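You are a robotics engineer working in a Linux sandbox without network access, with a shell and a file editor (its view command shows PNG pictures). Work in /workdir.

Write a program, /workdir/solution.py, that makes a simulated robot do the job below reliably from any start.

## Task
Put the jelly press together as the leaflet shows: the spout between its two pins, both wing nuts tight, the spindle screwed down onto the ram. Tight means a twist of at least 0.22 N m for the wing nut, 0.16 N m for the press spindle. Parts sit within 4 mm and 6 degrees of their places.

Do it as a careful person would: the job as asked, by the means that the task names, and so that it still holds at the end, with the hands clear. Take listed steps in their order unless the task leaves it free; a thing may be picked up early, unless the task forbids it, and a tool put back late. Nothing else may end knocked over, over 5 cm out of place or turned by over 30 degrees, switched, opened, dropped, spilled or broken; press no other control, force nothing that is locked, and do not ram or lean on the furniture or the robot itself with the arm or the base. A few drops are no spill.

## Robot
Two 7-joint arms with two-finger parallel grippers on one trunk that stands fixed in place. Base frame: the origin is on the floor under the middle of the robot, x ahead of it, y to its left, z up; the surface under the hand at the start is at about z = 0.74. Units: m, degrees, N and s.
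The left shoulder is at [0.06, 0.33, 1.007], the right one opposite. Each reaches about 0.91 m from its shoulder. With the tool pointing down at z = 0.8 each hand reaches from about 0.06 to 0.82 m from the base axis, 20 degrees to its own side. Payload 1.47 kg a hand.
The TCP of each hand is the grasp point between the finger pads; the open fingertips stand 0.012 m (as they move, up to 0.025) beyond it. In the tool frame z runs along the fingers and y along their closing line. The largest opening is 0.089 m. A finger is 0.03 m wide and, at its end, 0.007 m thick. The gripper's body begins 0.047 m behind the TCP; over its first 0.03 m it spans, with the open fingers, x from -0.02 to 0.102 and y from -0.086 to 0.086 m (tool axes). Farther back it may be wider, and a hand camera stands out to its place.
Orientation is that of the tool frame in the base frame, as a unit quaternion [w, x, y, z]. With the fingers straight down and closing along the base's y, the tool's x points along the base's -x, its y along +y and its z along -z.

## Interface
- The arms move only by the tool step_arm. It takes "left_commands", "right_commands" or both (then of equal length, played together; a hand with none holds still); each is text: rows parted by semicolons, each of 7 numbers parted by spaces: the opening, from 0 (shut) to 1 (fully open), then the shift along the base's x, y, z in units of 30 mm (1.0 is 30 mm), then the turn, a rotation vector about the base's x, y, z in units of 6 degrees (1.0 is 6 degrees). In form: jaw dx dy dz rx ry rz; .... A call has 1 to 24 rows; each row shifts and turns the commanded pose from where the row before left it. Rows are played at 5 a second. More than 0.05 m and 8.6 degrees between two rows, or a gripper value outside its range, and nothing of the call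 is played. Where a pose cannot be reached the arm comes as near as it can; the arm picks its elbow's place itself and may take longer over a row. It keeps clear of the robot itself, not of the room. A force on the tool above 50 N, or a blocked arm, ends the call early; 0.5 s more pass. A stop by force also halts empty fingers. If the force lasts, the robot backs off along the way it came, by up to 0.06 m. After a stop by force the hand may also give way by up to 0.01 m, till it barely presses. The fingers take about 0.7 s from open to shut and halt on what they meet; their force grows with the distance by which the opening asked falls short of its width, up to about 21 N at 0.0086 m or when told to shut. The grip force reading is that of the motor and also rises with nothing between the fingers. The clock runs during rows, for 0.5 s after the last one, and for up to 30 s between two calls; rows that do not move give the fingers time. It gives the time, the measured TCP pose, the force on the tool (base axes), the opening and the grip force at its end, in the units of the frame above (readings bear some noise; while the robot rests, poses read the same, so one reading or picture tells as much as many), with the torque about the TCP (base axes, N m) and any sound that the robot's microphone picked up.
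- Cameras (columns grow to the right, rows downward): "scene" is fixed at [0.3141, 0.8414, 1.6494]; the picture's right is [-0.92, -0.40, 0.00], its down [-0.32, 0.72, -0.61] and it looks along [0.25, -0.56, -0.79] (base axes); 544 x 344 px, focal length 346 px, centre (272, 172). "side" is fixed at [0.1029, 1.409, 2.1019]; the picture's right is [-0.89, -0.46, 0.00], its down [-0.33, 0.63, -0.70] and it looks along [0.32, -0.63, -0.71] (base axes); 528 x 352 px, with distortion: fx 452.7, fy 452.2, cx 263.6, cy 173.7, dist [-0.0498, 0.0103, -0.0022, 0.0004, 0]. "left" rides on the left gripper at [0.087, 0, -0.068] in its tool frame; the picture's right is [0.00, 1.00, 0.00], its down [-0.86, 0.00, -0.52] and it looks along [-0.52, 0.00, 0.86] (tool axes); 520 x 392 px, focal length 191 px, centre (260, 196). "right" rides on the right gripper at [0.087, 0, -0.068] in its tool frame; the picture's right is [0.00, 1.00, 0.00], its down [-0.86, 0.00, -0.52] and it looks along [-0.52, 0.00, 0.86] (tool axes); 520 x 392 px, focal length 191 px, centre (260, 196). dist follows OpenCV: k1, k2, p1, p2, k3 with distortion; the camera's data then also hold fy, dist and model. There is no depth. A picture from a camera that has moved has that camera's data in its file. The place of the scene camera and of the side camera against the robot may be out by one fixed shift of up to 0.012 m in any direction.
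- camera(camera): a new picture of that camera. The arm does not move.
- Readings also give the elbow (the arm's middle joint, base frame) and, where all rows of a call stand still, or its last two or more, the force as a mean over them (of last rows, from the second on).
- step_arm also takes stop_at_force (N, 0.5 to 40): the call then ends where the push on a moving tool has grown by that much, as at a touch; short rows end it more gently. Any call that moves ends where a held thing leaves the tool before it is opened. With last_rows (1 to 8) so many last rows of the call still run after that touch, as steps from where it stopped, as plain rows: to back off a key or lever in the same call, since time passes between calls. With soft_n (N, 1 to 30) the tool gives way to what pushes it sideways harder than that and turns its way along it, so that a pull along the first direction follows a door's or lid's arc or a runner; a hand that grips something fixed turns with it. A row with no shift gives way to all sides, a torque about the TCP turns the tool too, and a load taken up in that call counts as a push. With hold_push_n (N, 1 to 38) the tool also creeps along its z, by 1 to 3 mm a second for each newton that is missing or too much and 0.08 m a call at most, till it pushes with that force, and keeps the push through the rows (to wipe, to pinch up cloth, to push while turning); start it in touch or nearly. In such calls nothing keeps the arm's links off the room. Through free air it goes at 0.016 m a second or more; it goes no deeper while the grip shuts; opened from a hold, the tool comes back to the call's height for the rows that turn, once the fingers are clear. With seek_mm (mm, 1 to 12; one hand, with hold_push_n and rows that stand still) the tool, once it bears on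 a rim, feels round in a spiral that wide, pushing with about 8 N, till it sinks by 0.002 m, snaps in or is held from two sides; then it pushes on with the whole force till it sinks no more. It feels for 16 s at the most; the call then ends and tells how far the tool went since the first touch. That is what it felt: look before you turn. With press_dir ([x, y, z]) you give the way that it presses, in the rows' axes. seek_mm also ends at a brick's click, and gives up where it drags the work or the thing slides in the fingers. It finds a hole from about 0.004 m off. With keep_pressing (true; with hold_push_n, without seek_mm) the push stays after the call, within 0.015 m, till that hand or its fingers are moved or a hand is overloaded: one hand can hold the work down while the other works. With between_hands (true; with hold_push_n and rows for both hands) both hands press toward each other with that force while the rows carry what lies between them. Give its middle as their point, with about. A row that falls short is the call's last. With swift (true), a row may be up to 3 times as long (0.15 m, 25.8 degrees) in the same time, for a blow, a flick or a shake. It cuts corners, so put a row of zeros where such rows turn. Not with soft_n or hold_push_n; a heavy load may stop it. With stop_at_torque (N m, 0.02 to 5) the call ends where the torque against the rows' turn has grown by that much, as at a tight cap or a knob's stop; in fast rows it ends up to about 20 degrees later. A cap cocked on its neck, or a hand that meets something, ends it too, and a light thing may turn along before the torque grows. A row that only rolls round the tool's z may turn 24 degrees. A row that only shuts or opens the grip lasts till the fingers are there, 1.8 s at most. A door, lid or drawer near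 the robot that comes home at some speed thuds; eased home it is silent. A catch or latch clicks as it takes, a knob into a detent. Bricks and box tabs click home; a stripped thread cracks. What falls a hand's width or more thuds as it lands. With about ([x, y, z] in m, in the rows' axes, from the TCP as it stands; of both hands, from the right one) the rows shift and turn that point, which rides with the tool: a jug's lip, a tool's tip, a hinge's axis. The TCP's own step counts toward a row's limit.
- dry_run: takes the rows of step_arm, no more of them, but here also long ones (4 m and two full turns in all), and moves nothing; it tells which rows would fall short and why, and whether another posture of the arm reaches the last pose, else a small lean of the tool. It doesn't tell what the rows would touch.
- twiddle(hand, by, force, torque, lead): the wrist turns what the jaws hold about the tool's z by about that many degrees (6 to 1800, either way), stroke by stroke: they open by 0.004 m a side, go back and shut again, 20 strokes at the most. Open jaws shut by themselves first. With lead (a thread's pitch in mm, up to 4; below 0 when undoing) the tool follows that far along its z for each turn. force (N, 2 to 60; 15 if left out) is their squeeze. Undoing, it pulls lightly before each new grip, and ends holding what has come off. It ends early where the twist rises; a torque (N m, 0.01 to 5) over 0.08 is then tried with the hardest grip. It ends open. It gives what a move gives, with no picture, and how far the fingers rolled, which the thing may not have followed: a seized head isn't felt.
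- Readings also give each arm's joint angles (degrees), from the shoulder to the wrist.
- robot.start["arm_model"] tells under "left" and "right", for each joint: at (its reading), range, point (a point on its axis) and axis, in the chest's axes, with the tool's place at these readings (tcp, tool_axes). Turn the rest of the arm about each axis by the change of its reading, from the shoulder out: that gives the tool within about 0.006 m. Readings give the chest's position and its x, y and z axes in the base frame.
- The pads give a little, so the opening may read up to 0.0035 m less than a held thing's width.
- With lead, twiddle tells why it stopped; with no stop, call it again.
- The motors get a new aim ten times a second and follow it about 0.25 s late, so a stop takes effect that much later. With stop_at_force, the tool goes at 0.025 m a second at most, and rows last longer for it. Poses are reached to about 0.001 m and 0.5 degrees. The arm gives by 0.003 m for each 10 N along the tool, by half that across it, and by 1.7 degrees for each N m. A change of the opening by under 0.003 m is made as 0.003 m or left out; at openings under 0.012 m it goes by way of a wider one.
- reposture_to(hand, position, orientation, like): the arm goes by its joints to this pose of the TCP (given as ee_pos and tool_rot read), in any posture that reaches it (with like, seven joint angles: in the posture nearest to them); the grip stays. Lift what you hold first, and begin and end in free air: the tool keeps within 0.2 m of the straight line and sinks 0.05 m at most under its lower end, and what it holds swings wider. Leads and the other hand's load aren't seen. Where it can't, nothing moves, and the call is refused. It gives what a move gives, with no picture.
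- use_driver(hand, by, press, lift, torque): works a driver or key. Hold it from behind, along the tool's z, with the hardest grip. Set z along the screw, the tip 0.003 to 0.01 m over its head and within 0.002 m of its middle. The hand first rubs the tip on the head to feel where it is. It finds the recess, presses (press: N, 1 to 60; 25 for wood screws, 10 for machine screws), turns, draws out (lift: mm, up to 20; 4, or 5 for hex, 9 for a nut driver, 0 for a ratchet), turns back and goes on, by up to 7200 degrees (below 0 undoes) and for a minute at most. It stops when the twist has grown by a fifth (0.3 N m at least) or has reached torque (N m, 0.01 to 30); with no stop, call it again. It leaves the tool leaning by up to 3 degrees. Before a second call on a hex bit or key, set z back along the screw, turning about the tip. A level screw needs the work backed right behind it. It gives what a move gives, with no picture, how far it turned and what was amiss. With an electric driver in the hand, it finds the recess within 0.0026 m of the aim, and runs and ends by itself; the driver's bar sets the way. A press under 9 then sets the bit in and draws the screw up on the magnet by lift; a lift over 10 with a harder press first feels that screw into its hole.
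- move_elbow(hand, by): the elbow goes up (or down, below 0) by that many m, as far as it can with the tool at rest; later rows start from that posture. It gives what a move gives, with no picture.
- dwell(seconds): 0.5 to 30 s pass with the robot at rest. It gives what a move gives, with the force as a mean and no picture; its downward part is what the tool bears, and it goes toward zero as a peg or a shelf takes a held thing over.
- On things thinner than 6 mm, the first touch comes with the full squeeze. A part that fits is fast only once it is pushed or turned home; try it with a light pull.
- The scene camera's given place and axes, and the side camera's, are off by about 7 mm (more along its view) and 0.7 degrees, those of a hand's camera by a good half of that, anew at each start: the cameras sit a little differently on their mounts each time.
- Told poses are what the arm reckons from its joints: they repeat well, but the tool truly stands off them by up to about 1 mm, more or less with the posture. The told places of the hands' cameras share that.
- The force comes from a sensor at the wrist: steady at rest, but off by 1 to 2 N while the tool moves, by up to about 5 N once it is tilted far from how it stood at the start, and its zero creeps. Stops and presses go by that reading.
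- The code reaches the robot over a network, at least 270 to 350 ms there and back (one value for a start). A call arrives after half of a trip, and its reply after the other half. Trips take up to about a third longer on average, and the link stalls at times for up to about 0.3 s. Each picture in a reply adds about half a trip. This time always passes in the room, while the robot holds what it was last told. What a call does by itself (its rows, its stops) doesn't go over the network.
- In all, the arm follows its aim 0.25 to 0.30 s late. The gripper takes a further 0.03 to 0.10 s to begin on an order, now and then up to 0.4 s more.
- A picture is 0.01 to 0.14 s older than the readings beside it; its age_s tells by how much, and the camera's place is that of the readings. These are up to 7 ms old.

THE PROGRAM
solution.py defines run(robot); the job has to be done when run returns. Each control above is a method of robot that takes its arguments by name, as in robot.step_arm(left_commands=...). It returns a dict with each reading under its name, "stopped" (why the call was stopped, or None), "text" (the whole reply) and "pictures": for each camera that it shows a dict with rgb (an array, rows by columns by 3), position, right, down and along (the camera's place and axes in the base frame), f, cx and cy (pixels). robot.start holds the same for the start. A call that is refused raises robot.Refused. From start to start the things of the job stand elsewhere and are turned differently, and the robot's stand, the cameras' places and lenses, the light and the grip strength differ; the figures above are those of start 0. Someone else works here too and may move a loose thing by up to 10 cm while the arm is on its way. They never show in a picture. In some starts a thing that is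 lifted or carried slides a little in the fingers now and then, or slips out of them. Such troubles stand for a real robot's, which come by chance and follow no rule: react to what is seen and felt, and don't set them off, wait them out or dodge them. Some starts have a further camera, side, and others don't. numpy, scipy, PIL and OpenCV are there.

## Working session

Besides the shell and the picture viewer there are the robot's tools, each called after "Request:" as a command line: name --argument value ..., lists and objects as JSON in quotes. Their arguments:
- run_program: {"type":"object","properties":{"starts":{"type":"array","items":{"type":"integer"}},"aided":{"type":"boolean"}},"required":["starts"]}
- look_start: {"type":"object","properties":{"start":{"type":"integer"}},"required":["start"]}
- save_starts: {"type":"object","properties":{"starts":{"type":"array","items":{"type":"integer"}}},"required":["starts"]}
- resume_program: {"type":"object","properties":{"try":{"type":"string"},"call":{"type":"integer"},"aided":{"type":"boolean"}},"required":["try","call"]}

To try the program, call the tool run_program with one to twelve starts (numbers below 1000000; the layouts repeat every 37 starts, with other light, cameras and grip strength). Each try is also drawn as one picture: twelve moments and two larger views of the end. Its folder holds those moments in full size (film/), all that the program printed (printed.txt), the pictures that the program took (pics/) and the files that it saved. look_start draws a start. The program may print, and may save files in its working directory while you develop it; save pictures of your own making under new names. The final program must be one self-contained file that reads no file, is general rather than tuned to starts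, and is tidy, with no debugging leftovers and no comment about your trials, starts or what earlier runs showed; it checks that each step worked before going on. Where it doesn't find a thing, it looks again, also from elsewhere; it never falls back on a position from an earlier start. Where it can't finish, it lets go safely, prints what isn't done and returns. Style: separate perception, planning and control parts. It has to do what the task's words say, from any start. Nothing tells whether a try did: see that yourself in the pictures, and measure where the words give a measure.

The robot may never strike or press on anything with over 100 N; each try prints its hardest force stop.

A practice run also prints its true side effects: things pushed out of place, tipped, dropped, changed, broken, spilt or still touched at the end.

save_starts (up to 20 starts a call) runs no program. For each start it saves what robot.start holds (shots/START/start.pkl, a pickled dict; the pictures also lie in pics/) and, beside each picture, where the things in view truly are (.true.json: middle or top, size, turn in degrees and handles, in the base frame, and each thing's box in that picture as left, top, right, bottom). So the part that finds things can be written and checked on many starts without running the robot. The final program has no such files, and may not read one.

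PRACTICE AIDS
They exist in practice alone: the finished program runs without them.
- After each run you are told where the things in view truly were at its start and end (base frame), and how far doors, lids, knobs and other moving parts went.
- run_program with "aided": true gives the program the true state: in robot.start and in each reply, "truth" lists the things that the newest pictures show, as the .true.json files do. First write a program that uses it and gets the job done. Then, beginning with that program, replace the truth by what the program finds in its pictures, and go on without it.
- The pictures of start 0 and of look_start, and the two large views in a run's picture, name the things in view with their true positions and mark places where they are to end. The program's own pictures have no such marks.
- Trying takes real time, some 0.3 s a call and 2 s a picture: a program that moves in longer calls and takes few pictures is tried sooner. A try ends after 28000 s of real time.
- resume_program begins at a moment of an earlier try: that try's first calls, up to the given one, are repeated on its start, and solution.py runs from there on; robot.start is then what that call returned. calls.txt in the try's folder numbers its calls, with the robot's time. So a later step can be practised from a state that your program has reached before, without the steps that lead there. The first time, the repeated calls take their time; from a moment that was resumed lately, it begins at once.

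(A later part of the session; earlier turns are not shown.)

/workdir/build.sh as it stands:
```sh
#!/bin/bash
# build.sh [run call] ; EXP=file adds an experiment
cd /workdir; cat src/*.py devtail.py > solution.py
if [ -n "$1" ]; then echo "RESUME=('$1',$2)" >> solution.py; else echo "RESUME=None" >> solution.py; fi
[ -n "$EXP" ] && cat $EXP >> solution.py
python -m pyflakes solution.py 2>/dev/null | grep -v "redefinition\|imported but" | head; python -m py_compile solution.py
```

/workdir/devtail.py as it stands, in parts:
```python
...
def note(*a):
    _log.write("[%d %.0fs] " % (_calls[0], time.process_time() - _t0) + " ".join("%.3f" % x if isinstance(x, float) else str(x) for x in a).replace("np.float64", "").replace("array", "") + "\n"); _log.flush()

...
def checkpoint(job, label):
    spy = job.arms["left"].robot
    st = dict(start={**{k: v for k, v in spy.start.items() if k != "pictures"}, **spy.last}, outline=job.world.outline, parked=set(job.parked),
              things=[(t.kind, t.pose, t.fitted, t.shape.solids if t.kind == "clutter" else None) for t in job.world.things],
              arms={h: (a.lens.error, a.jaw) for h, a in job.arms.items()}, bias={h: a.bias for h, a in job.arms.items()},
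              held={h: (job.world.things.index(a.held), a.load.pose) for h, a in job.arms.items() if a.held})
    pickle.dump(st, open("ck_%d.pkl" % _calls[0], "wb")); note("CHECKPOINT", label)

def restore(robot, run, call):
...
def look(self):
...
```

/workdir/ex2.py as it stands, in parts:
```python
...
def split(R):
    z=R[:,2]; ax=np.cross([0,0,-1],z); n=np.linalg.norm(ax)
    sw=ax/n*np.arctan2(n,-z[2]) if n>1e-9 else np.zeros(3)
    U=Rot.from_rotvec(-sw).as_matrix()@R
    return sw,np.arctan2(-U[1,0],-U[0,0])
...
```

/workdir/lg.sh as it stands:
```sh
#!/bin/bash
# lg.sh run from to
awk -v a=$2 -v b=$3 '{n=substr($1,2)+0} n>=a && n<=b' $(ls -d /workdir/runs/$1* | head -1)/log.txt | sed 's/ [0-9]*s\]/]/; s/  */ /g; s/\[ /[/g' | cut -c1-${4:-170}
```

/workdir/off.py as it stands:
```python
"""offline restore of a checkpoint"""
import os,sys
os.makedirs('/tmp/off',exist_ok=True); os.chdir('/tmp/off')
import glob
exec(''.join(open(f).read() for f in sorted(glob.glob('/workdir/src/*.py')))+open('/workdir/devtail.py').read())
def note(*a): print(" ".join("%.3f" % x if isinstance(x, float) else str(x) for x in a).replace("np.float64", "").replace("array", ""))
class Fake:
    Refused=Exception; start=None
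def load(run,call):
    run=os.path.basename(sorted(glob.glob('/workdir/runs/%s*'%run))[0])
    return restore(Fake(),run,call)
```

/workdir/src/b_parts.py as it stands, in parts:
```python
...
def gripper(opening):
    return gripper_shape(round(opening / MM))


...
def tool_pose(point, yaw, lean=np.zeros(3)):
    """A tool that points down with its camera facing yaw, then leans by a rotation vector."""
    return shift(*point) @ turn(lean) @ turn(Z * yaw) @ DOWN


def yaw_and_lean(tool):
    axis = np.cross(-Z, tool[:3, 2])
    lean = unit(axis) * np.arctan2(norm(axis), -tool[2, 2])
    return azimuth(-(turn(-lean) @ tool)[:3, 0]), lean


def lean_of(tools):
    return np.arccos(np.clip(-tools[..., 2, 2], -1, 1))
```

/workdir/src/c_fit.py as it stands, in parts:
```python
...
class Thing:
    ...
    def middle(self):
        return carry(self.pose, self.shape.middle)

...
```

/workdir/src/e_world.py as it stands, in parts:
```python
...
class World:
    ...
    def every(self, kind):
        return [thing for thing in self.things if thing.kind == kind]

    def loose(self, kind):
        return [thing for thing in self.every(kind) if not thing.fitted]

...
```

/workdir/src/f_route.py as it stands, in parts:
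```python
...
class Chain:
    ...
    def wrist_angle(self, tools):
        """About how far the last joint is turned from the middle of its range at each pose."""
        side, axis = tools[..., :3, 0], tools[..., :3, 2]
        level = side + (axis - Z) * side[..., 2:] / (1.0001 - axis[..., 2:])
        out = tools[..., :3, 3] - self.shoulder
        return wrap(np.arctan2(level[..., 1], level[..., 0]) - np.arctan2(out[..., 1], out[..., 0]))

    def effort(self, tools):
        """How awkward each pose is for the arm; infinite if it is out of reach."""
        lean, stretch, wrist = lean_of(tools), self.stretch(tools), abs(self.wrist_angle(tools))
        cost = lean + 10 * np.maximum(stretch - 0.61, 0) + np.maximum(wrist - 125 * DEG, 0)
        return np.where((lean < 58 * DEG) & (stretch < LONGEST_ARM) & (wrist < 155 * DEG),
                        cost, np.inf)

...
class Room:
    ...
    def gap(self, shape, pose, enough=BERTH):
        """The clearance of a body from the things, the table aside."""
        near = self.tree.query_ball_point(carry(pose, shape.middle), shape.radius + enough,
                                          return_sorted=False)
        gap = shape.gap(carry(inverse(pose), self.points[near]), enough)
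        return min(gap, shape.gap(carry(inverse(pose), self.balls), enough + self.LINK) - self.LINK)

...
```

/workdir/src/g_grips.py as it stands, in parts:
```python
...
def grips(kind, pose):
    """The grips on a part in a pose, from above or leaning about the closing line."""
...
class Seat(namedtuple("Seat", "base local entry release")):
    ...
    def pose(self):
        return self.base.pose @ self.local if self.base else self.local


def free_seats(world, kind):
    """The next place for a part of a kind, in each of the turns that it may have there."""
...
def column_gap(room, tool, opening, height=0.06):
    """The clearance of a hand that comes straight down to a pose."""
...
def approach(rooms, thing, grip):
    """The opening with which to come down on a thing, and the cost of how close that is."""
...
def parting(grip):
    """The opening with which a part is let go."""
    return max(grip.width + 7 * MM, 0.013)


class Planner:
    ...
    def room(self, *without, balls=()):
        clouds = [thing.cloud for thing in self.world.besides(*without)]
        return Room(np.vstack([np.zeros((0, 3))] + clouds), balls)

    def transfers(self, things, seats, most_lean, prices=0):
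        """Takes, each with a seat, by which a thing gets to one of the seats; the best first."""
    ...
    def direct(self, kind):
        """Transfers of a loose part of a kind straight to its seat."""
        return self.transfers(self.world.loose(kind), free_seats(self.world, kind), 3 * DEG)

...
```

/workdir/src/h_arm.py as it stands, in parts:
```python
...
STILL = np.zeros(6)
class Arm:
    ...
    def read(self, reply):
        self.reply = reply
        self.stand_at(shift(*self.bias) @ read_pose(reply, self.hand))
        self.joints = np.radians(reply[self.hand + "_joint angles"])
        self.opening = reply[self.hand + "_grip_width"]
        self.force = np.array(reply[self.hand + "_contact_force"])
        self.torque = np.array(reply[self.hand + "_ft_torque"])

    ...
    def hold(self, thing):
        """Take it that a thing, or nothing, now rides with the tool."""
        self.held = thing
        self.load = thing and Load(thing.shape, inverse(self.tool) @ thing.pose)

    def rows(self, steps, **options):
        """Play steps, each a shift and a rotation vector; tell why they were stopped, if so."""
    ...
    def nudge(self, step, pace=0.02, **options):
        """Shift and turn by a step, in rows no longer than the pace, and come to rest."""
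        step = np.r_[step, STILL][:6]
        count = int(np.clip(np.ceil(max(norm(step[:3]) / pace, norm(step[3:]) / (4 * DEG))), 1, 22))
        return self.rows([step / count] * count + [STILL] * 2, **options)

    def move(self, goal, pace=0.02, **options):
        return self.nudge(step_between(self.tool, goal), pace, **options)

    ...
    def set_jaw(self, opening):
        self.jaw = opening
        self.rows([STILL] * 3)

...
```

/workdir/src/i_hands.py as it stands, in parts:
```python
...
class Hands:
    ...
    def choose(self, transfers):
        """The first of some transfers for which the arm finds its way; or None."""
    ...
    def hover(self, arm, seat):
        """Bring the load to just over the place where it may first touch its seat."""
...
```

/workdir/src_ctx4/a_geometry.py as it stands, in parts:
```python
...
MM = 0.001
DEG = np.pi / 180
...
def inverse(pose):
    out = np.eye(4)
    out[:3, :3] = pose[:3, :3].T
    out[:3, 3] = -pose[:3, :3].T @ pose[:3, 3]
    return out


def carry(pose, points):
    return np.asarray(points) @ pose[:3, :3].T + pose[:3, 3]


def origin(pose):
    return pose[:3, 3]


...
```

```bash
cd /workdir && ./lg.sh 025_start42 477 630 260 | sed "s/{'stop_at_torque': 0.1, 'hold_push_n': 2}//" | grep -v "9x"
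```

```text
[512] . l 3x[-0.3 -1.8 -1.2 -0. 0.2 -0.3] p [570.3 138.5 965.4] F [0.5, 0.0, 0.1] T [0.01, 0.06, 0.01] w55.6 g0 
[513] . l 3x[0. 0. 0. 0. 0. 0.] p [570.4 138.2 965.4] F [0.4, 0.5, 0.2] T [-0.02, 0.07, 0.04] w4.1 g26 
[514] . l 17x[0. 0. 0. 0. 0. -180.]  p [570.2 138.7 964.7] F [0.2, 0.3, 2.5] T [0.02, 0.1, 0.03] w4.1 g26 
[516] . l 3x[-0.8 0. 1. -0. 0.2 0.3] p [569.5 138.5 965. ] F [0.5, 0.0, 0.1] T [0.01, 0.05, -0.01] w55.6 g0 
[517] . l 3x[0. 0. 0. 0. 0. 0.] p [569.5 138.4 965. ] F [0.5, 0.0, 0.2] T [0.02, 0.07, -0.01] w4.1 g26 
[518] . l 17x[0. 0. 0. 0. 0. -180.]  p [571.1 138.7 964.3] F [5.7, 1.6, 0.8] T [0.05, 0.3, 0.04] w4.1 g26 
[520] . l 3x[0.4 0.2 1.6 -0.1 -0.2 -0.2] p [569.9 138.1 964.4] F [0.3, 0.0, 0.0] T [0.0, 0.04, 0.0] w56.0 g0 
[521] . l 3x[0. 0. 0. 0. 0. 0.] p [569.9 138.5 964.3] F [0.1, 1.3, 0.1] T [0.01, 0.05, -0.01] w4.1 g26 
[522] . l 17x[0. 0. 0. 0. 0. -180.]  p [571.2 138.6 963.8] F [2.9, 2.2, 1.8] T [0.11, -0.1, 0.03] w4.1 g26 
[524] . l 3x[0.2 0.1 1.8 0.1 -0.1 0.1] p [569.7 138.1 964.2] F [0.5, -0.1, 0.0] T [0.02, 0.05, 0.0] w55.6 g0 
[525] . l 3x[0. 0. 0. 0. 0. 0.] p [570. 138.4 963.9] F [0.8, -0.3, 0.3] T [0.04, 0.05, -0.04] w4.1 g26 
[526] . l 17x[0. 0. 0. 0. 0. -180.]  p [570.9 138.8 963.3] F [2.6, 1.1, 2.5] T [0.02, 0.04, 0.02] w4.1 g25 
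[528] . l 3x[-0.1 -0.1 0.9 -0. 0.1 0.1] p [570.4 138.4 963.4] F [0.5, 0.0, 0.1] T [0.01, 0.05, -0.01] w56.0 g0 
[529] . l 3x[0. 0. 0. 0. 0. 0.] p [570.4 138.6 963.3] F [0.3, 1.0, -0.1] T [0.03, 0.07, 0.01] w4.1 g26 
[530] . l 17x[0. 0. 0. 0. 0. -180.]  p [570.5 138.5 962.6] F [0.2, 0.4, 2.7] T [0.0, 0.09, 0.04] w4.1 g26 
[532] . l 3x[-0.2 0. 0.3 -0.1 -0. 0. ] p [570. 138.2 962.1] F [0.7, 0.1, 0.1] T [-0.01, 0.09, 0.01] w56.0 g0 
[533] . l 3x[0. 0. 0. 0. 0. 0.] p [570. 138.4 962.1] F [0.6, 0.5, 0.2] T [0.02, 0.11, 0.01] w4.1 g26 
[534] . l 17x[0. 0. 0. 0. 0. -180.]  p [570.6 138.5 961.2] F [3.8, 0.5, 0.8] T [0.01, 0.05, 0.03] w4.1 g26 
[536] . l 3x[0.8 0.1 0.7 0.1 0. -0.1] p [570.9 138.5 961.4] F [0.4, 0.0, -0.2] T [0.02, 0.03, 0.0] w56.4 g0 
[537] . l 3x[0. 0. 0. 0. 0. 0.] p [570.8 138.7 961.4] F [0.3, 0.1, -0.2] T [-0.02, 0.02, 0.01] w4.1 g26 
[538] . l 17x[0. 0. 0. 0. 0. -180.]  p [570. 138.5 960.7] F [0.7, -0.1, 0.6] T [0.01, 0.03, -0.01] w4.1 g26 
[540] . l 3x[-0.8 0.3 1.1 -0.1 -0. 0.1] p [569.3 138.5 961.1] F [0.4, 0.1, 0.2] T [0.0, 0.06, -0.01] w55.6 g0 
[541] . l 3x[0. 0. 0. 0. 0. 0.] p [569.4 138.4 961.1] F [0.6, -0.2, 0.2] T [-0.02, 0.07, 0.0] w4.1 g26 
[542] . l 17x[0. 0. 0. 0. 0. -180.]  p [571.2 138.5 960.3] F [4.9, -1.3, 1.8] T [0.01, 0.09, 0.04] w4.1 g26 
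[544] . l 3x[0.3 0. 1.3 0. 0. -0.1] p [570.3 138.2 960.2] F [0.4, -0.2, -0.1] T [0.03, 0.05, -0.02] w56.4 g0 
[545] . l 3x[0. 0. 0. 0. 0. 0.] p [570.2 138.4 960. ] F [0.3, 0.9, 0.0] T [0.01, 0.07, -0.02] w4.1 g26 
[546] . l 17x[0. 0. 0. 0. 0. -180.]  p [570.6 138.6 959.5] F [0.3, 0.1, 2.7] T [0.02, 0.06, -0.02] w4.1 g25 
[548] . l 3x[0.2 0. 1.6 0.2 0. 0.1] p [570.3 138.1 960.5] F [0.5, 0.1, 0.1] T [-0.01, 0.07, -0.01] w56.0 g0 
[549] . l 3x[0. 0. 0. 0. 0. 0.] p [570.3 138.4 960.5] F [0.5, 0.0, 0.0] T [-0.02, 0.08, -0.04] w4.1 g26 
[550] . l 17x[0. 0. 0. 0. 0. -180.]  p [570.6 138.6 959.7] F [0.0, 0.4, 2.6] T [-0.01, 0.05, 0.0] w4.1 g26 
[552] . l 3x[0.3 0.1 0.2 -0.3 0.1 0. ] p [570.9 139.1 959. ] F [0.2, 0.1, 0.1] T [-0.01, 0.01, -0.01] w56.4 g0 
[553] . l 3x[0. 0. 0. 0. 0. 0.] p [570.7 138.6 958.8] F [0.4, 0.4, 0.0] T [-0.04, 0.07, 0.0] w4.1 g26 
[554] . l 17x[0. 0. 0. 0. 0. -180.]  p [570.5 138.4 958.3] F [0.4, -0.2, 0.6] T [-0.02, 0.09, -0.07] w4.1 g26 stopped in row 13 (left hand): the torque grew by the amount asked; the commanded pose is now the measured on
[554] stopped in row 13 (left hand): the torque grew by the amount asked; the commanded pose is now the measured one
[554] CHECKPOINT snug
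[555] . l 4x[0. 0. 0. 0. 0. -4.] {'stop_at_torque': 0.2} p [570.5 138.4 958.3] F [0.6, -0.2, -0.1] T [-0.02, 0.08, 0.08] w4.1 g26 
[555] yaw 42.198
[556] . l 4x[0. 0. 0. 0. 0. -4.] {'stop_at_torque': 0.2} p [570.5 138.4 958.3] F [0.6, 0.0, 0.0] T [-0.06, 0.08, 0.11] w4.1 g26 
[556] yaw 38.174
[557] . l 4x[0. 0. 0. 0. 0. -4.] {'stop_at_torque': 0.2} p [570.4 138.4 958.3] F [0.8, 0.0, 0.1] T [-0.04, 0.14, 0.12] w4.1 g26 
[557] yaw 34.189
[558] . l 4x[0. 0. 0. 0. 0. -4.] {'stop_at_torque': 0.2} p [570.1 138.3 958.6] F [-0.3, -0.1, 0.5] T [0.01, 0.1, 0.12] w4.1 g26 
[558] yaw 30.269
[559] . l 4x[0. 0. 0. 0. 0. -4.] {'stop_at_torque': 0.2} p [570.1 138.4 958.6] F [2.6, -0.3, -0.2] T [-0.13, 0.22, 0.2] w4.1 g26 stopped in row 3 (left hand): the torque grew by the amount asked; the commanded pose is now the measured one 
[559] yaw 26.599
[560] . l 4x[0. 0. 0. 0. 0. -4.] {'stop_at_torque': 0.2} p [570.1 138.4 958.6] F [-1.5, 0.1, 1.1] T [0.1, -0.13, 0.05] w4.1 g26 stopped in row 3 (left hand): the torque grew by the amount asked; the commanded pose is now the measured one 
[560] yaw 23.766
[561] . l 4x[0. 0. 0. 0. 0. -4.] {'stop_at_torque': 0.2} p [570.1 138.4 958.6] F [0.4, 0.4, 0.7] T [-0.06, 0.29, -0.18] w4.1 g26 stopped in row 2 (left hand): the torque grew by the amount asked; the commanded pose is now the measured one 
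[561] yaw 23.181
[562] . l 4x[0. 0. 0. 0. 0. -4.] {'stop_at_torque': 0.2} p [570.1 138.4 958.6] F [-1.1, 0.4, 1.1] T [0.04, 0.08, -0.2] w4.1 g26 stopped in row 3 (left hand): the torque grew by the amount asked; the commanded pose is now the measured one 
[562] yaw 22.485
[563] . l 4x[0. 0. 0. 0. 0. -4.] {'stop_at_torque': 0.2} p [570.1 138.4 958.6] F [-1.4, 0.6, 1.1] T [0.06, -0.06, -0.22] w4.1 g26 stopped in row 3 (left hand): the torque grew by the amount asked; the commanded pose is now the measured one 
[563] yaw 21.788
[564] . l 4x[0. 0. 0. 0. 0. -4.] {'stop_at_torque': 0.2} p [570.1 138.4 958.6] F [-0.5, 0.7, 0.7] T [0.0, 0.12, -0.29] w4.1 g26 stopped in row 3 (left hand): the torque grew by the amount asked; the commanded pose is now the measured one 
[564] yaw 20.979
[565] . l 4x[0. 0. 0. 0. 0. -4.] {'stop_at_torque': 0.2} p [570.1 138.4 958.6] F [2.9, 0.0, 0.1] T [-0.1, 0.19, -0.12] w4.1 g26 stopped in row 3 (left hand): the torque grew by the amount asked; the commanded pose is now the measured one 
[565] yaw 20.169
[566] . l 4x[0. 0. 0. 0. 0. -4.] {'stop_at_torque': 0.2} p [570.1 138.4 958.6] F [1.9, -0.1, 0.0] T [-0.06, 0.22, -0.09] w4.1 g25 stopped in row 2 (left hand): the torque grew by the amount asked; the commanded pose is now the measured one 
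[566] yaw 19.452
[567] . l 4x[0. 0. 0. 0. 0. -4.] {'stop_at_torque': 0.2} p [570.1 138.4 958.6] F [1.7, 0.3, 0.1] T [-0.12, 0.38, -0.07] w4.1 g26 stopped in row 3 (left hand): the torque grew by the amount asked; the commanded pose is now the measured one 
[567] yaw 18.887
[568] . l 4x[0. 0. 0. 0. 0. -4.] {'stop_at_torque': 0.2} p [570.1 138.4 958.6] F [-1.3, 0.6, 1.3] T [0.08, -0.11, -0.15] w4.1 g26 stopped in row 3 (left hand): the torque grew by the amount asked; the commanded pose is now the measured one 
[568] yaw 18.303
[569] . l 3x[0. 0. 0. 0. 0. 0.] p [570.1 138.4 958.6] F [0.6, 0.1, 0.0] T [-0.01, 0.08, -0.01] w30.0 g0 
[570] . l 4x[0. 0. 30. 0. 0. 0.] p [570.1 138.7 988.5] F [0.4, 0.0, 0.1] T [0.01, 0.05, -0.01] w30.0 g0 
```

```bash
cd /workdir && cat > e4.py <<'EOF'

def experiment(robot):
    job = restore(robot, "025_start42", 554)
    w = job.world
    arm = job.arms["left"]
    for k in range(22):
        arm.rows([np.r_[0, 0, 0, 0, 0, -2.5 * DEG]] * 2)
        T = [arm.torque[2]]; txt = arm.reply["text"]
        for j in range(3):
            arm.read(robot.dwell(seconds=0.5)); T.append(arm.torque[2]); txt += arm.reply["text"]
        note("yaw", yaw_and_lean(arm.tool)[0] / DEG, np.array(T), arm.opening * 1e3, [l for l in txt.split("\n") if "sound" in l.lower() or "crack" in l])
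    note(arm.reply["text"].replace("\n", " | ")[:500])
    arm.look()
    arm.set_jaw(0.03)
    arm.nudge(Z * 0.03)
    arm.look()
EOF
EXP=e4.py ./build.sh
```

```text
(no output)
```

Request:
resume_program --try "025_start42" --call 554

```text
start 42: the program ran to its end; ended at 1337 s after 92 calls; force stops 0; side effects: none; picture: runs/026_start42/film.png
truly, at the start (base frame, m): jelly press stand middle [0.565, 0.25, 0.835], turned -87.0 degrees; juice pan middle [0.435, 0.605, 0.75], turned 12.0 degrees; socket ring middle [0.656, 0.484, 0.749], turned -86.0 degrees; oak stave middle [0.333, 0.143, 0.787], turned 83.0 degrees; oak stave middle [0.333, 0.03, 0.787], turned -86.0 degrees; oak stave middle [0.334, 0.091, 0.787], turned -90.0 degrees; oak stave middle [0.37, -0.234, 0.787], turned -29.0 degrees; oak stave middle [0.336, -0.127, 0.787], turned 173.0 degrees; oak stave middle [0.716, 0.155, 0.787], turned 168.0 degrees; oak stave middle [0.544, -0.298, 0.787], turned -98.0 degrees; oak stave middle [0.389, 0.113, 0.787], turned -137.0 degrees; oak stave middle [0.732, 0.317, 0.787], turned 89.0 degrees; basket hoop middle [0.652, 0.02, 0.748], turned -3.0 degrees; wooden ram middle [0.814, 0.627, 0.788], turned -61.0 degrees; press yoke middle [0.382, 0.297, 0.751], turned -91.0 degrees; thick washer middle [0.501, -0.15, 0.758], turned -90.0 degrees
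truly, at the end (base frame, m): jelly press stand middle [0.565, 0.25, 0.835], turned -87.0 degrees; juice pan middle [0.551, 0.249, 0.782], turned -88.0 degrees; socket ring middle [0.564, 0.251, 0.785], turned 73.0 degrees; oak stave middle [0.591, 0.299, 0.827], turned 153.0 degrees; oak stave middle [0.521, 0.284, 0.827], turned -128.0 degrees; oak stave middle [0.524, 0.212, 0.827], turned -47.0 degrees; oak stave middle [0.617, 0.272, 0.827], turned -67.0 degrees; oak stave middle [0.619, 0.234, 0.827], turned -107.0 degrees; oak stave middle [0.558, 0.195, 0.827], turned -7.0 degrees; oak stave middle [0.51, 0.247, 0.827], turned 93.0 degrees; oak stave middle [0.553, 0.305, 0.827], turned 12.0 degrees; oak stave middle [0.595, 0.203, 0.827], turned 33.0 degrees; basket hoop middle [0.566, 0.252, 0.865], turned -7.0 degrees; wooden ram middle [0.565, 0.25, 0.842], turned 121.0 degrees; press yoke middle [0.565, 0.251, 0.911], turned 92.0 degrees; thick washer middle [0.569, 0.138, 0.918], turned -177.0 degrees
```

```bash
cd /workdir && ./lg.sh 026_start42 477 730 560 | grep -v "2x"
```

```text
[555] yaw 41.219 [0.11 0.07 0.06 0.05] 4.100 []
[556] yaw 36.109 [0.13 0.11 0.08 0.08] 4.100 []
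[557] yaw 31.103 [0.18 0.1 0.12 0.1 ] 4.100 []
[558] yaw 26.350 [0.3 0.16 0.1 0.15] 4.100 []
[559] yaw 21.204 [0.43 0.22 0.13 0.13] 4.100 []
[560] yaw 16.438 [0.44 0.32 0.3 0.29] 4.100 []
[561] yaw 11.478 [0.68 0.54 0.4 0.33] 4.300 []
[562] yaw 7.224 [0.74 0.72 0.7 0.67] 4.300 []
[563] yaw 2.406 [0.79 0.75 0.77 0.73] 5.600 []
[564] yaw -2.635 [0.86 0.8 0.82 0.82] 7.100 []
[565] yaw -7.567 [0.9 0.82 0.85 0.81] 8.800 []
[566] yaw -12.630 [1. 0.87 0.86 0.83] 10.400 []
[567] yaw -17.492 [1.06 0.88 0.85 0.88] 12.000 []
[568] yaw -22.732 [1.1 0.87 0.89 0.88] 14.000 []
[569] yaw -27.294 [1.12 0.93 0.88 0.88] 15.500 []
[570] yaw -32.268 [1.19 1. 0.96 0.98] 17.600 []
[571] yaw -37.341 [1.27 1.02 1. 1.02] 19.200 []
[572] yaw -42.198 [1.32 1.03 1.03 1.03] 20.900 []
[573] yaw -47.285 [1.38 1.15 1.08 1.09] 22.000 []
[574] yaw -52.105 [1.48 1.23 1.06 1.12] 23.200 []
[575] yaw -56.873 [1.49 1.22 1.19 1.16] 24.800 []
[576] yaw -56.974 [1.1 1.11 1.12 1.14] 23.700 []
[576] clock: 1333.2 | left_ee_pos: [0.57, 0.1385, 0.9585] | left_tool_rot: [0.001, 0.477, 0.879, 0.0] | left_contact_force: [-0.1, -0.6, 1.4] | left_mean force: [-0.26, -0.74, 1.38] | left_ft_torque: [0.09, 0.39, 1.14] | left_grip_width: 0.0237 | left_grasp_force: 27.7 | left_joint angles: [-31.1, 88.7, 118.4, 93.7, -86.6, 118.1, -173.2] | left_elbow: [0.3339, 0.441, 1.039] | right_ee_pos: [0.3004, -0.5512, 1.0803] | right_tool_rot: [0.001, 0.907, 0.421, 0.0] | right_contact_force: [-0.4, -0.5, 0.7] |
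[578] . l 3x[0. 0. 0. 0. 0. 0.] p [570.1 138.5 958.4] F [0.4, 0.1, 0.2] T [0.0, 0.06, -0.01] w30.4 g0 
[579] . l 4x[0. 0. 30. 0. 0. 0.] p [569.9 139.6 980.8] F [0.5, 0.1, 0.4] T [0.01, 0.06, -0.01] w30.4 g0 
```

```bash
cd /workdir && export OMP_NUM_THREADS=1 && cat > t16.py <<'EOF'
from off import *
job=load('022_start42',477); w=job.world
print([(t.kind,t.middle.round(3),t.fitted) for t in w.things if t.kind not in('stave',)])
for take,seat in itertools.islice(job.planner.direct('spindle'),5):
    print(take.hand,take.opening,take.grip.width,lean_of(take.thing.pose@take.grip.pose)/DEG)
print(job.choose(job.planner.direct('spindle')) is not None)
sp=w.every('spindle')[0]; rooms={sp:job.planner.room(sp)}
for g in grips('spindle',sp.pose):
    if lean_of(sp.pose@g.pose)<0.1: print(g.width,approach(rooms,sp,g), gripper(g.width + 3 * MM).gap(carry(inverse(g.pose), sp.shape.cloud), MM))
EOF
python t16.py
```

```text
[('stand', array([0.565, 0.25 , 0.845]), False), ('yoke', array([0.565, 0.251, 0.911]), True), ('ring', array([0.568, 0.251, 0.785]), True), ('rack', array([0.435, 0.   , 0.751]), False), ('board', array([ 0.496, -0.15 ,  0.758]), False), ('hoop', array([0.563, 0.249, 0.865]), True), ('pan', array([0.551, 0.249, 0.782]), True), ('ram', array([0.564, 0.251, 0.842]), True), ('spindle', array([ 0.59 , -0.15 ,  0.788]), False), ('clutter', array([0.605, 0.905, 0.8  ]), False), ('clutter', array([0.925, 0.355, 0.89 ]), False), ('clutter', array([ 0.95 , -0.245,  0.83 ]), False), ('clutter', array([ 1.035, -0.27 ,  0.8  ]), False), ('clutter', array([ 1.035, -0.035,  0.8  ]), False), ('washer', array([0.57 , 0.139, 0.918]), True), ('washer', array([0.56 , 0.362, 0.918]), True), ('nut', array([ 0.45 , -0.15 ,  0.758]), False), ('nut', array([ 0.387, -0.039,  0.744]),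 False)]
False
0.048 (0.07, np.float64(0.0)) 0.001
0.048 (0.07, np.float64(0.0)) 0.001
0.048 (0.07, np.float64(0.0)) 0.001
0.048 (0.07, np.float64(0.0)) 0.001
0.048 (0.07, np.float64(0.0)) 0.001
0.048 (0.07, np.float64(0.0)) 0.001
0.0518 (0.0738, np.float64(0.0)) 0.001
0.0518 (0.0738, np.float64(0.0)) 0.001
0.0518 (0.0738, np.float64(0.0)) 0.001
0.0518 (0.0738, np.float64(0.0)) 0.001
0.0518 (0.0738, np.float64(0.0)) 0.001
0.0518 (0.0738, np.float64(0.0)) 0.001
```

```bash
cd /workdir && export OMP_NUM_THREADS=1 && cat > t16.py <<'EOF'
from off import *
job=load('022_start42',477); w=job.world
sp=w.every('spindle')[0]; rooms={sp:job.planner.room(sp)}
print(sp.pose)
seats=free_seats(w,'spindle'); print(seats[0].pose)
for g in grips('spindle',sp.pose)[:2]:
    for s in seats[:12:3]:
        tool=s.pose@g.pose
        print(origin(tool),lean_of(tool)/DEG,[c.effort(tool) for c in job.chains.values()],[c.effort(sp.pose@g.pose) for c in job.chains.values()],column_gap(rooms[sp],tool,parting(g)))
EOF
python t16.py
```

```text
[[ 0.871 -0.492  0.     0.59 ]
 [ 0.492  0.871  0.    -0.15 ]
 [ 0.     0.     1.     0.751]
 [ 0.     0.     0.     1.   ]]
[[ 0.046  0.999  0.     0.565]
 [-0.999  0.046  0.     0.251]
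 [ 0.     0.     1.     0.922]
 [ 0.     0.     0.     1.   ]]
[0.565 0.251 1.004] 0.0 [array(0.), array(inf)] [array(inf), array(inf)] 0.006
[0.565 0.251 1.004] 0.0 [array(inf), array(inf)] [array(inf), array(inf)] 0.006
[0.565 0.251 1.004] 0.0 [array(0.), array(inf)] [array(inf), array(inf)] 0.006
[0.565 0.251 1.004] 0.0 [array(0.), array(inf)] [array(inf), array(inf)] 0.006
[0.565 0.251 1.004] 0.0 [array(0.), array(inf)] [array(inf), array(0.)] 0.006
[0.565 0.251 1.004] 0.0 [array(0.), array(inf)] [array(inf), array(0.)] 0.006
[0.565 0.251 1.004] 0.0 [array(0.), array(inf)] [array(inf), array(0.)] 0.006
[0.565 0.251 1.004] 0.0 [array(inf), array(inf)] [array(inf), array(0.)] 0.006
```

```bash
cd /workdir && cat > e4.py <<'EOF'

def experiment(robot):
    job = restore(robot, "025_start42", 554)
    w = job.world
    arm = job.arms["left"]
    arm.rows([np.r_[0, 0, 0, 0, 0, -5 * DEG]] * 6 + [STILL] * 2)
    arm.set_jaw(0.03); arm.nudge(Z * 0.04)
    w.things = [t for t in w.things if t.kind != "nut"]
    take, seat = job.choose(job.planner.transfers(w.loose("spindle"), free_seats(w, "spindle"), 25 * DEG))
    arm = job.take(take)
    job.hover(arm, seat)
    note("wrist", arm.chain.wrist_angle(arm.tool) / DEG, np.degrees(arm.joints))
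    checkpoint(job, "over")
    arm.nudge(-Z * 18 * MM, 0.001, stop_at_force=3)
    note("LEFT", (arm.held.pose[2, 3] - seat.pose[2, 3]) / MM)
    arm.look()
    arm.rows([STILL] * 3, hold_push_n=6, seek_mm=4, press_dir=[0, 0, -1])
    note(arm.reply["text"].replace("\n", " | ")[:200], [l for l in arm.reply["text"].split("\n") if not l.startswith(("left_", "right_", "chest"))])
    note("LEFT", (arm.held.pose[2, 3] - seat.pose[2, 3]) / MM)
    arm.look()
    checkpoint(job, "in")
    for k in range(3):
        about = (origin(arm.held.pose) - origin(arm.tool)).tolist()
        arm.rows([np.r_[0, 0, 0, 0, 0, -7.5 * DEG]] * 6 + [STILL] * 2, hold_push_n=4, press_dir=[0, 0, -1], about=about)
        note("LEFT", (arm.held.pose[2, 3] - seat.pose[2, 3]) / MM, np.degrees(arm.joints))
    arm.nudge(Z * 5 * MM, 0.0007, stop_at_force=8)
    arm.look()
    checkpoint(job, "end")
EOF
EXP=e4.py ./build.sh
```

```text
(no output)
```

Request:
resume_program --try "025_start42" --call 554

```text
start 42: the program ran to its end; ended at 1288 s after 30 calls; force stops 0; side effects: jp screw is still touched; picture: runs/027_start42/film.png
truly, at the start (base frame, m): jelly press stand middle [0.565, 0.25, 0.835], turned -87.0 degrees; juice pan middle [0.435, 0.605, 0.75], turned 12.0 degrees; socket ring middle [0.656, 0.484, 0.749], turned -86.0 degrees; oak stave middle [0.333, 0.143, 0.787], turned 83.0 degrees; oak stave middle [0.333, 0.03, 0.787], turned -86.0 degrees; oak stave middle [0.334, 0.091, 0.787], turned -90.0 degrees; oak stave middle [0.37, -0.234, 0.787], turned -29.0 degrees; oak stave middle [0.336, -0.127, 0.787], turned 173.0 degrees; oak stave middle [0.716, 0.155, 0.787], turned 168.0 degrees; oak stave middle [0.544, -0.298, 0.787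], turned -98.0 degrees; oak stave middle [0.389, 0.113, 0.787], turned -137.0 degrees; oak stave middle [0.732, 0.317, 0.787], turned 89.0 degrees; basket hoop middle [0.652, 0.02, 0.748], turned -3.0 degrees; wooden ram middle [0.814, 0.627, 0.788], turned -61.0 degrees; press yoke middle [0.382, 0.297, 0.751], turned -91.0 degrees; thick washer middle [0.501, -0.15, 0.758], turned -90.0 degrees
truly, at the end (base frame, m): jelly press stand middle [0.565, 0.25, 0.835], turned -87.0 degrees; juice pan middle [0.551, 0.249, 0.782], turned -87.0 degrees; socket ring middle [0.564, 0.251, 0.785], turned 73.0 degrees; oak stave middle [0.591, 0.299, 0.828], turned 153.0 degrees; oak stave middle [0.521, 0.284, 0.827], turned -127.0 degrees; oak stave middle [0.524, 0.212, 0.827], turned -47.0 degrees; oak stave middle [0.617, 0.272, 0.827], turned -67.0 degrees; oak stave middle [0.619, 0.234, 0.827], turned -107.0 degrees; oak stave middle [0.559, 0.195, 0.827], turned -7.0 degrees; oak stave middle [0.51, 0.247, 0.827], turned 93.0 degrees; oak stave middle [0.553, 0.304, 0.827], turned 13.0 degrees; oak stave middle [0.596, 0.203, 0.827], turned 33.0 degrees; basket hoop middle [0.566, 0.252, 0.865], turned -7.0 degrees; wooden ram middle [0.565, 0.25, 0.842], turned 122.0 degrees; press yoke middle [0.565, 0.251, 0.911], turned 93.0 degrees; thick washer middle [0.56, 0.363, 0.918], turned -177.0 degrees
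```

```bash
cd /workdir && ./lg.sh 027_start42 477 730 700 | sed 's/the commanded pose.*//; s/ T \[[^]]*\]//' | cut -c1-500
```

```text
[555] . l 8x[0. 0. 0. 0. 0. -30.] p [570.2 138.5 958.6] F [2.1, -0.4, -0.1] w4.3 g26 
[556] . l 3x[0. 0. 0. 0. 0. 0.] p [570. 138.2 958.5] F [0.3, -0.1, 0.0] w30.0 g0 
[557] . l 4x[0. 0. 40. 0. 0. 0.] p [570.1 138.3 998.8] F [0.6, 0.0, -0.1] w30.0 g0 
[557] TAKE left spindle [0.59 -0.15 0.788] lean 20.000 width 0.048 opening 0.070
[558] . l 13x[20.2 -285.3 0. -20. 13.1 72.1] p [589.8 -146.6 998.5] F [0.3, 0.1, 0.1] w70.0 g0 
[559] confirm spindle 0.600 [-0.078 0.275 0. ] 0.640 [0.453 0.299 0.103] [0. 0. 1.635]
[560] . l 10x[0.7 -0.5 -138.7 0.2 -0.1 0. ] p [590.5 -146.5 860.2] F [0.3, 0.2, -0.1] w70.0 g0 
[561] confirm spindle 0.620 [0.011 -0.185 0.001] 0.680 [0.016 -0.86 0.839] [0. 0. 0.407]
[562] . l 3x[-0.2 -1. -3.4 -0.1 -0.2 0.4] p [590.6 -147.6 856.5] F [0.4, 0.0, 0.0] w70.0 g0 
[563] . l 6x[-0.3 0.1 -18.8 0.3 0.1 -0.2] {'stop_at_force': 6} p [590. -148.4 837.5] F [0.4, 0.2, 0.1] w70.0 g0 
[564] . l 3x[0. 0. 0. 0. 0. 0.] p [590. -148.4 837.8] F [0.6, 0.2, 0.1] w48.4 g28 
[565] . l 9x[0. 0. 30. 0. 0. 0.] p [590.2 -147.8 868.2] F [0.4, 0.1, -1.0] w48.4 g28 
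[566] inhand spindle 0.520 0.570 [-0.2 0. 0.7] [0. 0. 0.] 
[567] . l 22x[-24.6 400.6 168.6 0.1 0.2 -27.2] p [566.6 253. 1035.9] F [0.3, 0.3, -0.9] w48.4 g28 
[568] inhand spindle 0.630 0.630 [0. 0. -0.] [0. 0. 0.] 
[568] confirm yoke 0.610 [-0.14 -0.489 -0. ] 0.620 [-0.591 -0.725 0.118] [0. 0. 0.194]
[568] off [0.234 -0.202 27.307] [-0.31 0.357 0.016]
[569] . l 3x[-0.8 -0.3 0. 0.3 -0.3 -0. ] p [565. 252.7 1035.7] F [0.4, 0.1, -0.8] w48.4 g28 
[570] . l 4x[0.8 0. -7.1 -0. 0.1 0. ] {'stop_at_force': 4} p [566.6 252.2 1029. ] F [0.2, 0.1, -0.9] w48.4 g28 
[571] inhand spindle 0.620 0.630 [0. 0. -0.] [0. 0. 0.] 
[571] confirm yoke 0.580 [0.043 -0.013 0. ] 0.580 [-0.291 -0.036 0.122] [0. 0. 0.282]
[571] off [1.098 -0.151 20.362] [-0.048 -0.101 -0.074]
[572] . l 3x[-1. 0. 0. 0. 0.1 0.1] p [565.5 252.4 1028.8] F [0.3, 0.1, -0.7] w48.4 g28 
[573] . l 6x[0.2 -0.2 -16.2 -0.4 -0.2 0.1] {'stop_at_force': 4} p [565.1 252.1 1013.4] F [0.2, 0.1, -0.9] w48.4 g28 
[574] inhand spindle 0.650 0.650 [0. 0. 0.] [-0. 0. 0.] 
[574] confirm yoke 0.580 [0.151 -0.025 -0. ] 0.560 [0.031 -0.161 0.065] [0. 0. 0.019]
[574] off [-0.47 -0.224 4.781] [-0.047 -0.141 -0.012]
[575] . l 3x[0.7 0.2 -0.8 0. 0.1 0. ] {'stop_at_force': 4} p [565.9 252.5 1012.1] F [0.2, 0.1, -0.8] w48.4 g28 
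[575] wrist -108.690 [-15.3 13.6 18.3 93.7 13.7 81.6 -117.5]
[575] CHECKPOINT over
[576] . l 20x[0. 0. -18. 0. 0. 0.] {'stop_at_force': 3} p [565.7 252.4 1005. ] F [-1.1, -0.3, 0.2] w48.4 g28 stopped in row 9 (left hand): the force on the tool changed by as much as was asked; 
[576] LEFT -3.621
[578] . l 3x[0. 0. 0. 0. 0. 0.] {'hold_push_n': 6, 'seek_mm': 4, 'press_dir': [0, 0, -1]} p [565.6 252.4 1004.8] F [1.0, 2.3, 7.0] w48.4 g28 
[578] clock: 1278.6 | left_ee_pos: [0.5656, 0.2524, 1.0048] | left_tool_rot: [-0.145, -0.505, 0.846, -0.091] | left_contact_force: [1.0, 2.3, 7.0] | left_mean force: [0.12, -0.56, 4.43] | left_ft_torque: [0 ['clock: 1278.6', "left joints allow a turn about the tool's z of: [60.0, -300.0]", 'the left tool went since the first touch: [-0.0001, 0.0, -0.0002]']
[578] LEFT -3.728
[579] CHECKPOINT in
[580] . l 8x[0. 0. 0. 0. 0. -45.] {'hold_push_n': 4, 'press_dir': [0, 0, -1], 'about': [-0.0007063042214644488, -0.0019749537053119215, -0.08687140411632333]} p [566.6 251.3 1004.3] F [3.2, 2.8, 2.4] w48.4 g28 
[580] LEFT -4.086 [-12.3 24.9 23.3 78.5 -0.5 95.9 -152.8]
[581] . l 8x[0. 0. 0. 0. 0. -45.] {'hold_push_n': 4, 'press_dir': [0, 0, -1], 'about': [-0.0020080784975508026, -0.0006960499937956888, -0.08686964099644301]} p [566.6 250. 1003.4] F [1.9, 2.2, 0.5] w48.4 g28 
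[581] LEFT -4.982 [-30.3 40.6 66.6 74.6 -35.3 107. -176.3]
[582] . l 8x[0. 0. 0. 0. 0. -45.] {'hold_push_n': 4, 'press_dir': [0, 0, -1], 'about': [-0.0019710459626456345, 0.0011152811891540493, -0.08686611835105418]} p [566.3 249.3 1003.4] F [3.2, 4.2, 0.6] w48.4 g27 
[582] LEFT -4.966 [-30.5 73.6 111.1 75. -77.5 134.1 -176.5]
[583] . l 10x[0. 0. 5. 0. 0. 0.] {'stop_at_force': 8} p [566.2 249.4 1003.4] F [4.2, 1.6, 0.6] w48.4 g28 stopped in row 8 (left hand): the force on the tool changed by as much as was asked; 
[584] CHECKPOINT end
```

```bash
cd /workdir && cat > e4.py <<'EOF'

def experiment(robot):
    job = restore(robot, "023_start42", 500)
    w = job.world
    arm = job.arms["left"]; arm.hold(w.every("nut")[0])
    yaw = yaw_and_lean(arm.tool)[0]
    for off in ((1.2, 0), (0, -2), (-2, 2), (0.6, 0), (0, 0.8), (0, 0)):
        arm.move(tool_pose(np.array([0.5703, 0.1384, 0.972]) + arm.bias + np.r_[off, 0] * MM, yaw))
        arm.nudge(-Z * 10 * MM, 0.001, stop_at_force=3)
        t = arm.reply["clock"]
        arm.rows([STILL] * 3, hold_push_n=6, seek_mm=4)
        note(off, arm.reply["clock"] - t, [l for l in arm.reply["text"].split("\n") if not l.startswith(("left_", "right_", "chest", "clock", "left joints"))], [k for k in arm.reply if "touch" in k])
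        if any(off): arm.nudge(Z * 7 * MM, 0.002)
    for k in range(4):
        arm.rows([np.r_[0, 0, 0, 0, 0, -15 * DEG]] * 2 + [STILL] * 2, hold_push_n=4)
        arm.nudge(Z * 5 * MM, 0.001, stop_at_force=8)
    arm.look()
EOF
EXP=e4.py ./build.sh
```

```text
(no output)
```

Request:
resume_program --try "023_start42" --call 500

```text
start 42: the program ran to its end; ended at 1180 s after 32 calls; force stops 0; side effects: jp nut1 is still touched; picture: runs/028_start42/film.png
truly, at the start (base frame, m): jelly press stand middle [0.565, 0.25, 0.835], turned -87.0 degrees; juice pan middle [0.435, 0.605, 0.75], turned 12.0 degrees; socket ring middle [0.656, 0.484, 0.749], turned -86.0 degrees; oak stave middle [0.333, 0.143, 0.787], turned 83.0 degrees; oak stave middle [0.333, 0.03, 0.787], turned -86.0 degrees; oak stave middle [0.334, 0.091, 0.787], turned -90.0 degrees; oak stave middle [0.37, -0.234, 0.787], turned -29.0 degrees; oak stave middle [0.336, -0.127, 0.787], turned 173.0 degrees; oak stave middle [0.716, 0.155, 0.787], turned 168.0 degrees; oak stave middle [0.544, -0.298, 0.787], turned -98.0 degrees; oak stave middle [0.389, 0.113, 0.787], turned -137.0 degrees; oak stave middle [0.732, 0.317, 0.787], turned 89.0 degrees; basket hoop middle [0.652, 0.02, 0.748], turned -3.0 degrees; wooden ram middle [0.814, 0.627, 0.788], turned -61.0 degrees; press yoke middle [0.382, 0.297, 0.751], turned -91.0 degrees; thick washer middle [0.501, -0.15, 0.758], turned -90.0 degrees
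truly, at the end (base frame, m): jelly press stand middle [0.565, 0.25, 0.835], turned -87.0 degrees; juice pan middle [0.551, 0.249, 0.782], turned -87.0 degrees; socket ring middle [0.563, 0.25, 0.785], turned 73.0 degrees; oak stave middle [0.591, 0.299, 0.828], turned 153.0 degrees; oak stave middle [0.521, 0.283, 0.827], turned -127.0 degrees; oak stave middle [0.524, 0.212, 0.827], turned -47.0 degrees; oak stave middle [0.617, 0.272, 0.827], turned -67.0 degrees; oak stave middle [0.619, 0.233, 0.827], turned -107.0 degrees; oak stave middle [0.558, 0.195, 0.827], turned -7.0 degrees; oak stave middle [0.51, 0.247, 0.827], turned 93.0 degrees; oak stave middle [0.553, 0.304, 0.827], turned 12.0 degrees; oak stave middle [0.596, 0.203, 0.827], turned 33.0 degrees; basket hoop middle [0.566, 0.251, 0.865], turned -7.0 degrees; wooden ram middle [0.565, 0.25, 0.842], turned 122.0 degrees; press yoke middle [0.565, 0.25, 0.911], turned 93.0 degrees; thick washer middle [0.57, 0.138, 0.918], turned -176.0 degrees
```

```bash
cd /workdir && ./lg.sh 028_start42 477 730 700 | sed 's/the force on the tool.*//; s/ T \[[^]]*\]//; s/{[^}]*}//' | cut -c1-250
```

```text
[501] . l 3x[0.3 -1.2 -2.3 -0.5 -0.2 0. ] p [570.9 138.8 972.1] F [0.5, 0.3, 0.0] w4.1 g26 
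[502] . l 12x[0. 0. -10. 0. 0. 0.]  p [570.4 138.4 965.7] F [0.0, 0.3, 0.1] w4.1 g26 stopped in row 7 (left hand): 
[503] . l 3x[0. 0. 0. 0. 0. 0.]  p [570.3 138.4 965.4] F [0.7, -0.7, 2.7] w4.1 g26 
[503] (1.2, 0) 17.400 ['the left tool went since the first touch: [-0.0001, 0.0, -0.0002]'] ['the left tool went since the first touch']
[504] . l 6x[0. 0. 7. 0. 0. 0.] p [569.9 139.4 970.3] F [0.6, 0.0, -0.1] w4.1 g26 
[505] . l 3x[0.4 -3. 1.7 -0.1 0.4 -0.2] p [570.9 136.2 972. ] F [0.4, 0.1, -0.2] w4.1 g26 
[506] . l 12x[0. 0. -10. 0. 0. 0.]  p [570.7 136.2 968. ] F [0.4, 0.0, 0.4] w4.1 g26 stopped in row 6 (left hand): 
[507] . l 3x[0. 0. 0. 0. 0. 0.]  p [570. 138.6 965.3] F [0.9, 0.0, 0.2] w4.1 g26 stopped in row 3 (left hand): it sank and bears again, or is held from two sides; the commanded pose is now the measured one 
[507] (0, -2) 9.800 ['the left tool went since the first touch: [-0.001, 0.0025, -0.0026]', 'stopped in row 3 (left hand): it sank and bears again, or is held from two sides; the commanded pose is now the measured one'] ['the left tool went since the
[508] . l 6x[0. 0. 7. 0. 0. 0.] p [570.6 138.4 971.5] F [0.5, 0.1, -0.2] w4.1 g26 
[509] . l 3x[-2.3 2. 0.5 0.5 0.7 0.2] p [568. 140.8 972.4] F [0.3, 0.0, -0.3] w4.1 g26 
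[510] . l 12x[0. 0. -10. 0. 0. 0.]  p [568.2 140.9 967.6] F [0.5, 0.1, 0.5] w4.1 g26 stopped in row 8 (left hand): 
[511] . l 3x[0. 0. 0. 0. 0. 0.]  p [569.9 138.4 965.3] F [0.2, 0.1, 0.6] w4.1 g26 stopped in row 3 (left hand): it sank and bears again, or is held from two sides; the commanded pose is now the measured one 
[511] (-2, 2) 8.400 ['the left tool went since the first touch: [0.0015, -0.0024, -0.0026]', 'stopped in row 3 (left hand): it sank and bears again, or is held from two sides; the commanded pose is now the measured one'] ['the left tool went since th
[512] . l 6x[0. 0. 7. 0. 0. 0.] p [570.4 138.2 971.5] F [0.5, 0.1, -0.3] w4.1 g26 
[513] . l 3x[0.5 0.2 0.5 -0.1 0.2 -0.1] p [571.1 138.7 972.1] F [0.4, 0.1, -0.4] w4.1 g26 
[514] . l 12x[0. 0. -10. 0. 0. 0.]  p [570.1 138.2 965.2] F [0.2, -0.1, 0.0] w4.1 g26 stopped in row 8 (left hand): 
[515] . l 3x[0. 0. 0. 0. 0. 0.]  p [569.9 138.2 965.2] F [1.0, -0.3, -0.1] w4.1 g26 stopped in row 3 (left hand): it sank and bears again, or is held from two sides; the commanded pose is now the measured one 
[515] (0.6, 0) 6.100 ['the left tool went since the first touch: [-0.0003, 0.0001, 0.0]', 'stopped in row 3 (left hand): it sank and bears again, or is held from two sides; the commanded pose is now the measured one'] ['the left tool went since the f
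[516] . l 6x[0. 0. 7. 0. 0. 0.] p [569.7 138.5 972.3] F [0.5, -0.1, -0.4] w4.1 g27 
[517] . l 3x[0.6 0.7 -0.3 -0.1 0.9 0. ] p [570.4 138.9 971.6] F [0.4, 0.0, -0.3] w4.1 g26 
[518] . l 12x[0. 0. -10. 0. 0. 0.]  p [570.3 138.2 965.2] F [-0.1, -0.7, 0.5] w4.1 g26 stopped in row 8 (left hand): 
[519] . l 3x[0. 0. 0. 0. 0. 0.]  p [569.9 138.3 965.1] F [1.1, -0.8, 0.2] w4.1 g27 stopped in row 3 (left hand): it sank and bears again, or is held from two sides; the commanded pose is now the measured one 
[519] (0, 0.8) 5.800 ['the left tool went since the first touch: [-0.0003, 0.0, -0.0001]', 'stopped in row 3 (left hand): it sank and bears again, or is held from two sides; the commanded pose is now the measured one'] ['the left tool went since the 
[520] . l 6x[0. 0. 7. 0. 0. 0.] p [569.7 138.5 971.9] F [0.6, 0.0, -0.3] w4.1 g26 
[521] . l 3x[0.6 -0.1 0.1 0.1 0.8 0.3] p [569.8 138.5 972.7] F [0.5, 0.0, -0.3] w4.1 g26 
[522] . l 12x[0. 0. -10. 0. 0. 0.]  p [570.1 138.5 965.3] F [0.3, 0.2, 0.2] w4.1 g26 stopped in row 8 (left hand): 
[523] . l 3x[0. 0. 0. 0. 0. 0.]  p [569.8 138.5 965.2] F [1.1, 0.0, 0.2] w4.1 g26 stopped in row 3 (left hand): it sank and bears again, or is held from two sides; the commanded pose is now the measured one 
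[523] (0, 0) 5.500 ['the left tool went since the first touch: [-0.0002, 0.0, 0.0]', 'stopped in row 3 (left hand): it sank and bears again, or is held from two sides; the commanded pose is now the measured one'] ['the left tool went since the first 
[524] . l 4x[0. 0. 0. 0. 0. -30.]  p [569.9 138.6 965.1] F [-0.7, 0.2, 3.2] w4.1 g26 
[525] . l 7x[0. 0. 5. 0. 0. 0.]  p [569.9 138.6 965.1] F [1.9, -0.8, -7.1] w4.1 g26 
[526] . l 4x[0. 0. 0. 0. 0. -30.]  p [570.1 138.6 965. ] F [-5.0, 2.1, 5.8] w4.1 g26 
[527] . l 7x[0. 0. 5. 0. 0. 0.]  p [570. 138.6 965. ] F [-0.8, 0.5, 1.6] w4.1 g26 
[528] . l 4x[0. 0. 0. 0. 0. -30.]  p [570.1 138.6 964.9] F [-1.0, 0.5, 4.1] w4.1 g26 
[529] . l 7x[0. 0. 5. 0. 0. 0.]  p [570.1 138.6 964.9] F [1.6, -0.7, -7.1] w4.1 g26 
[530] . l 4x[0. 0. 0. 0. 0. -30.]  p [570.2 138.6 964.8] F [-2.6, 2.4, 6.1] w4.1 g26 
[531] . l 7x[0. 0. 5. 0. 0. 0.]  p [570.1 138.5 964.8] F [2.4, 1.6, 1.6] w4.1 g26 
```

```bash
cd /workdir && cat > e4.py <<'EOF'

def experiment(robot):
    job = restore(robot, "025_start42", 554)
    arm = job.arms["left"]
    for k in range(8):
        if arm.nudge(-Y * 10 * MM, 0.002, stop_at_force=20): break
    arm.set_jaw(0.03); arm.nudge(Z * 0.04)
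EOF
EXP=e4.py ./build.sh
```

```text
(no output)
```

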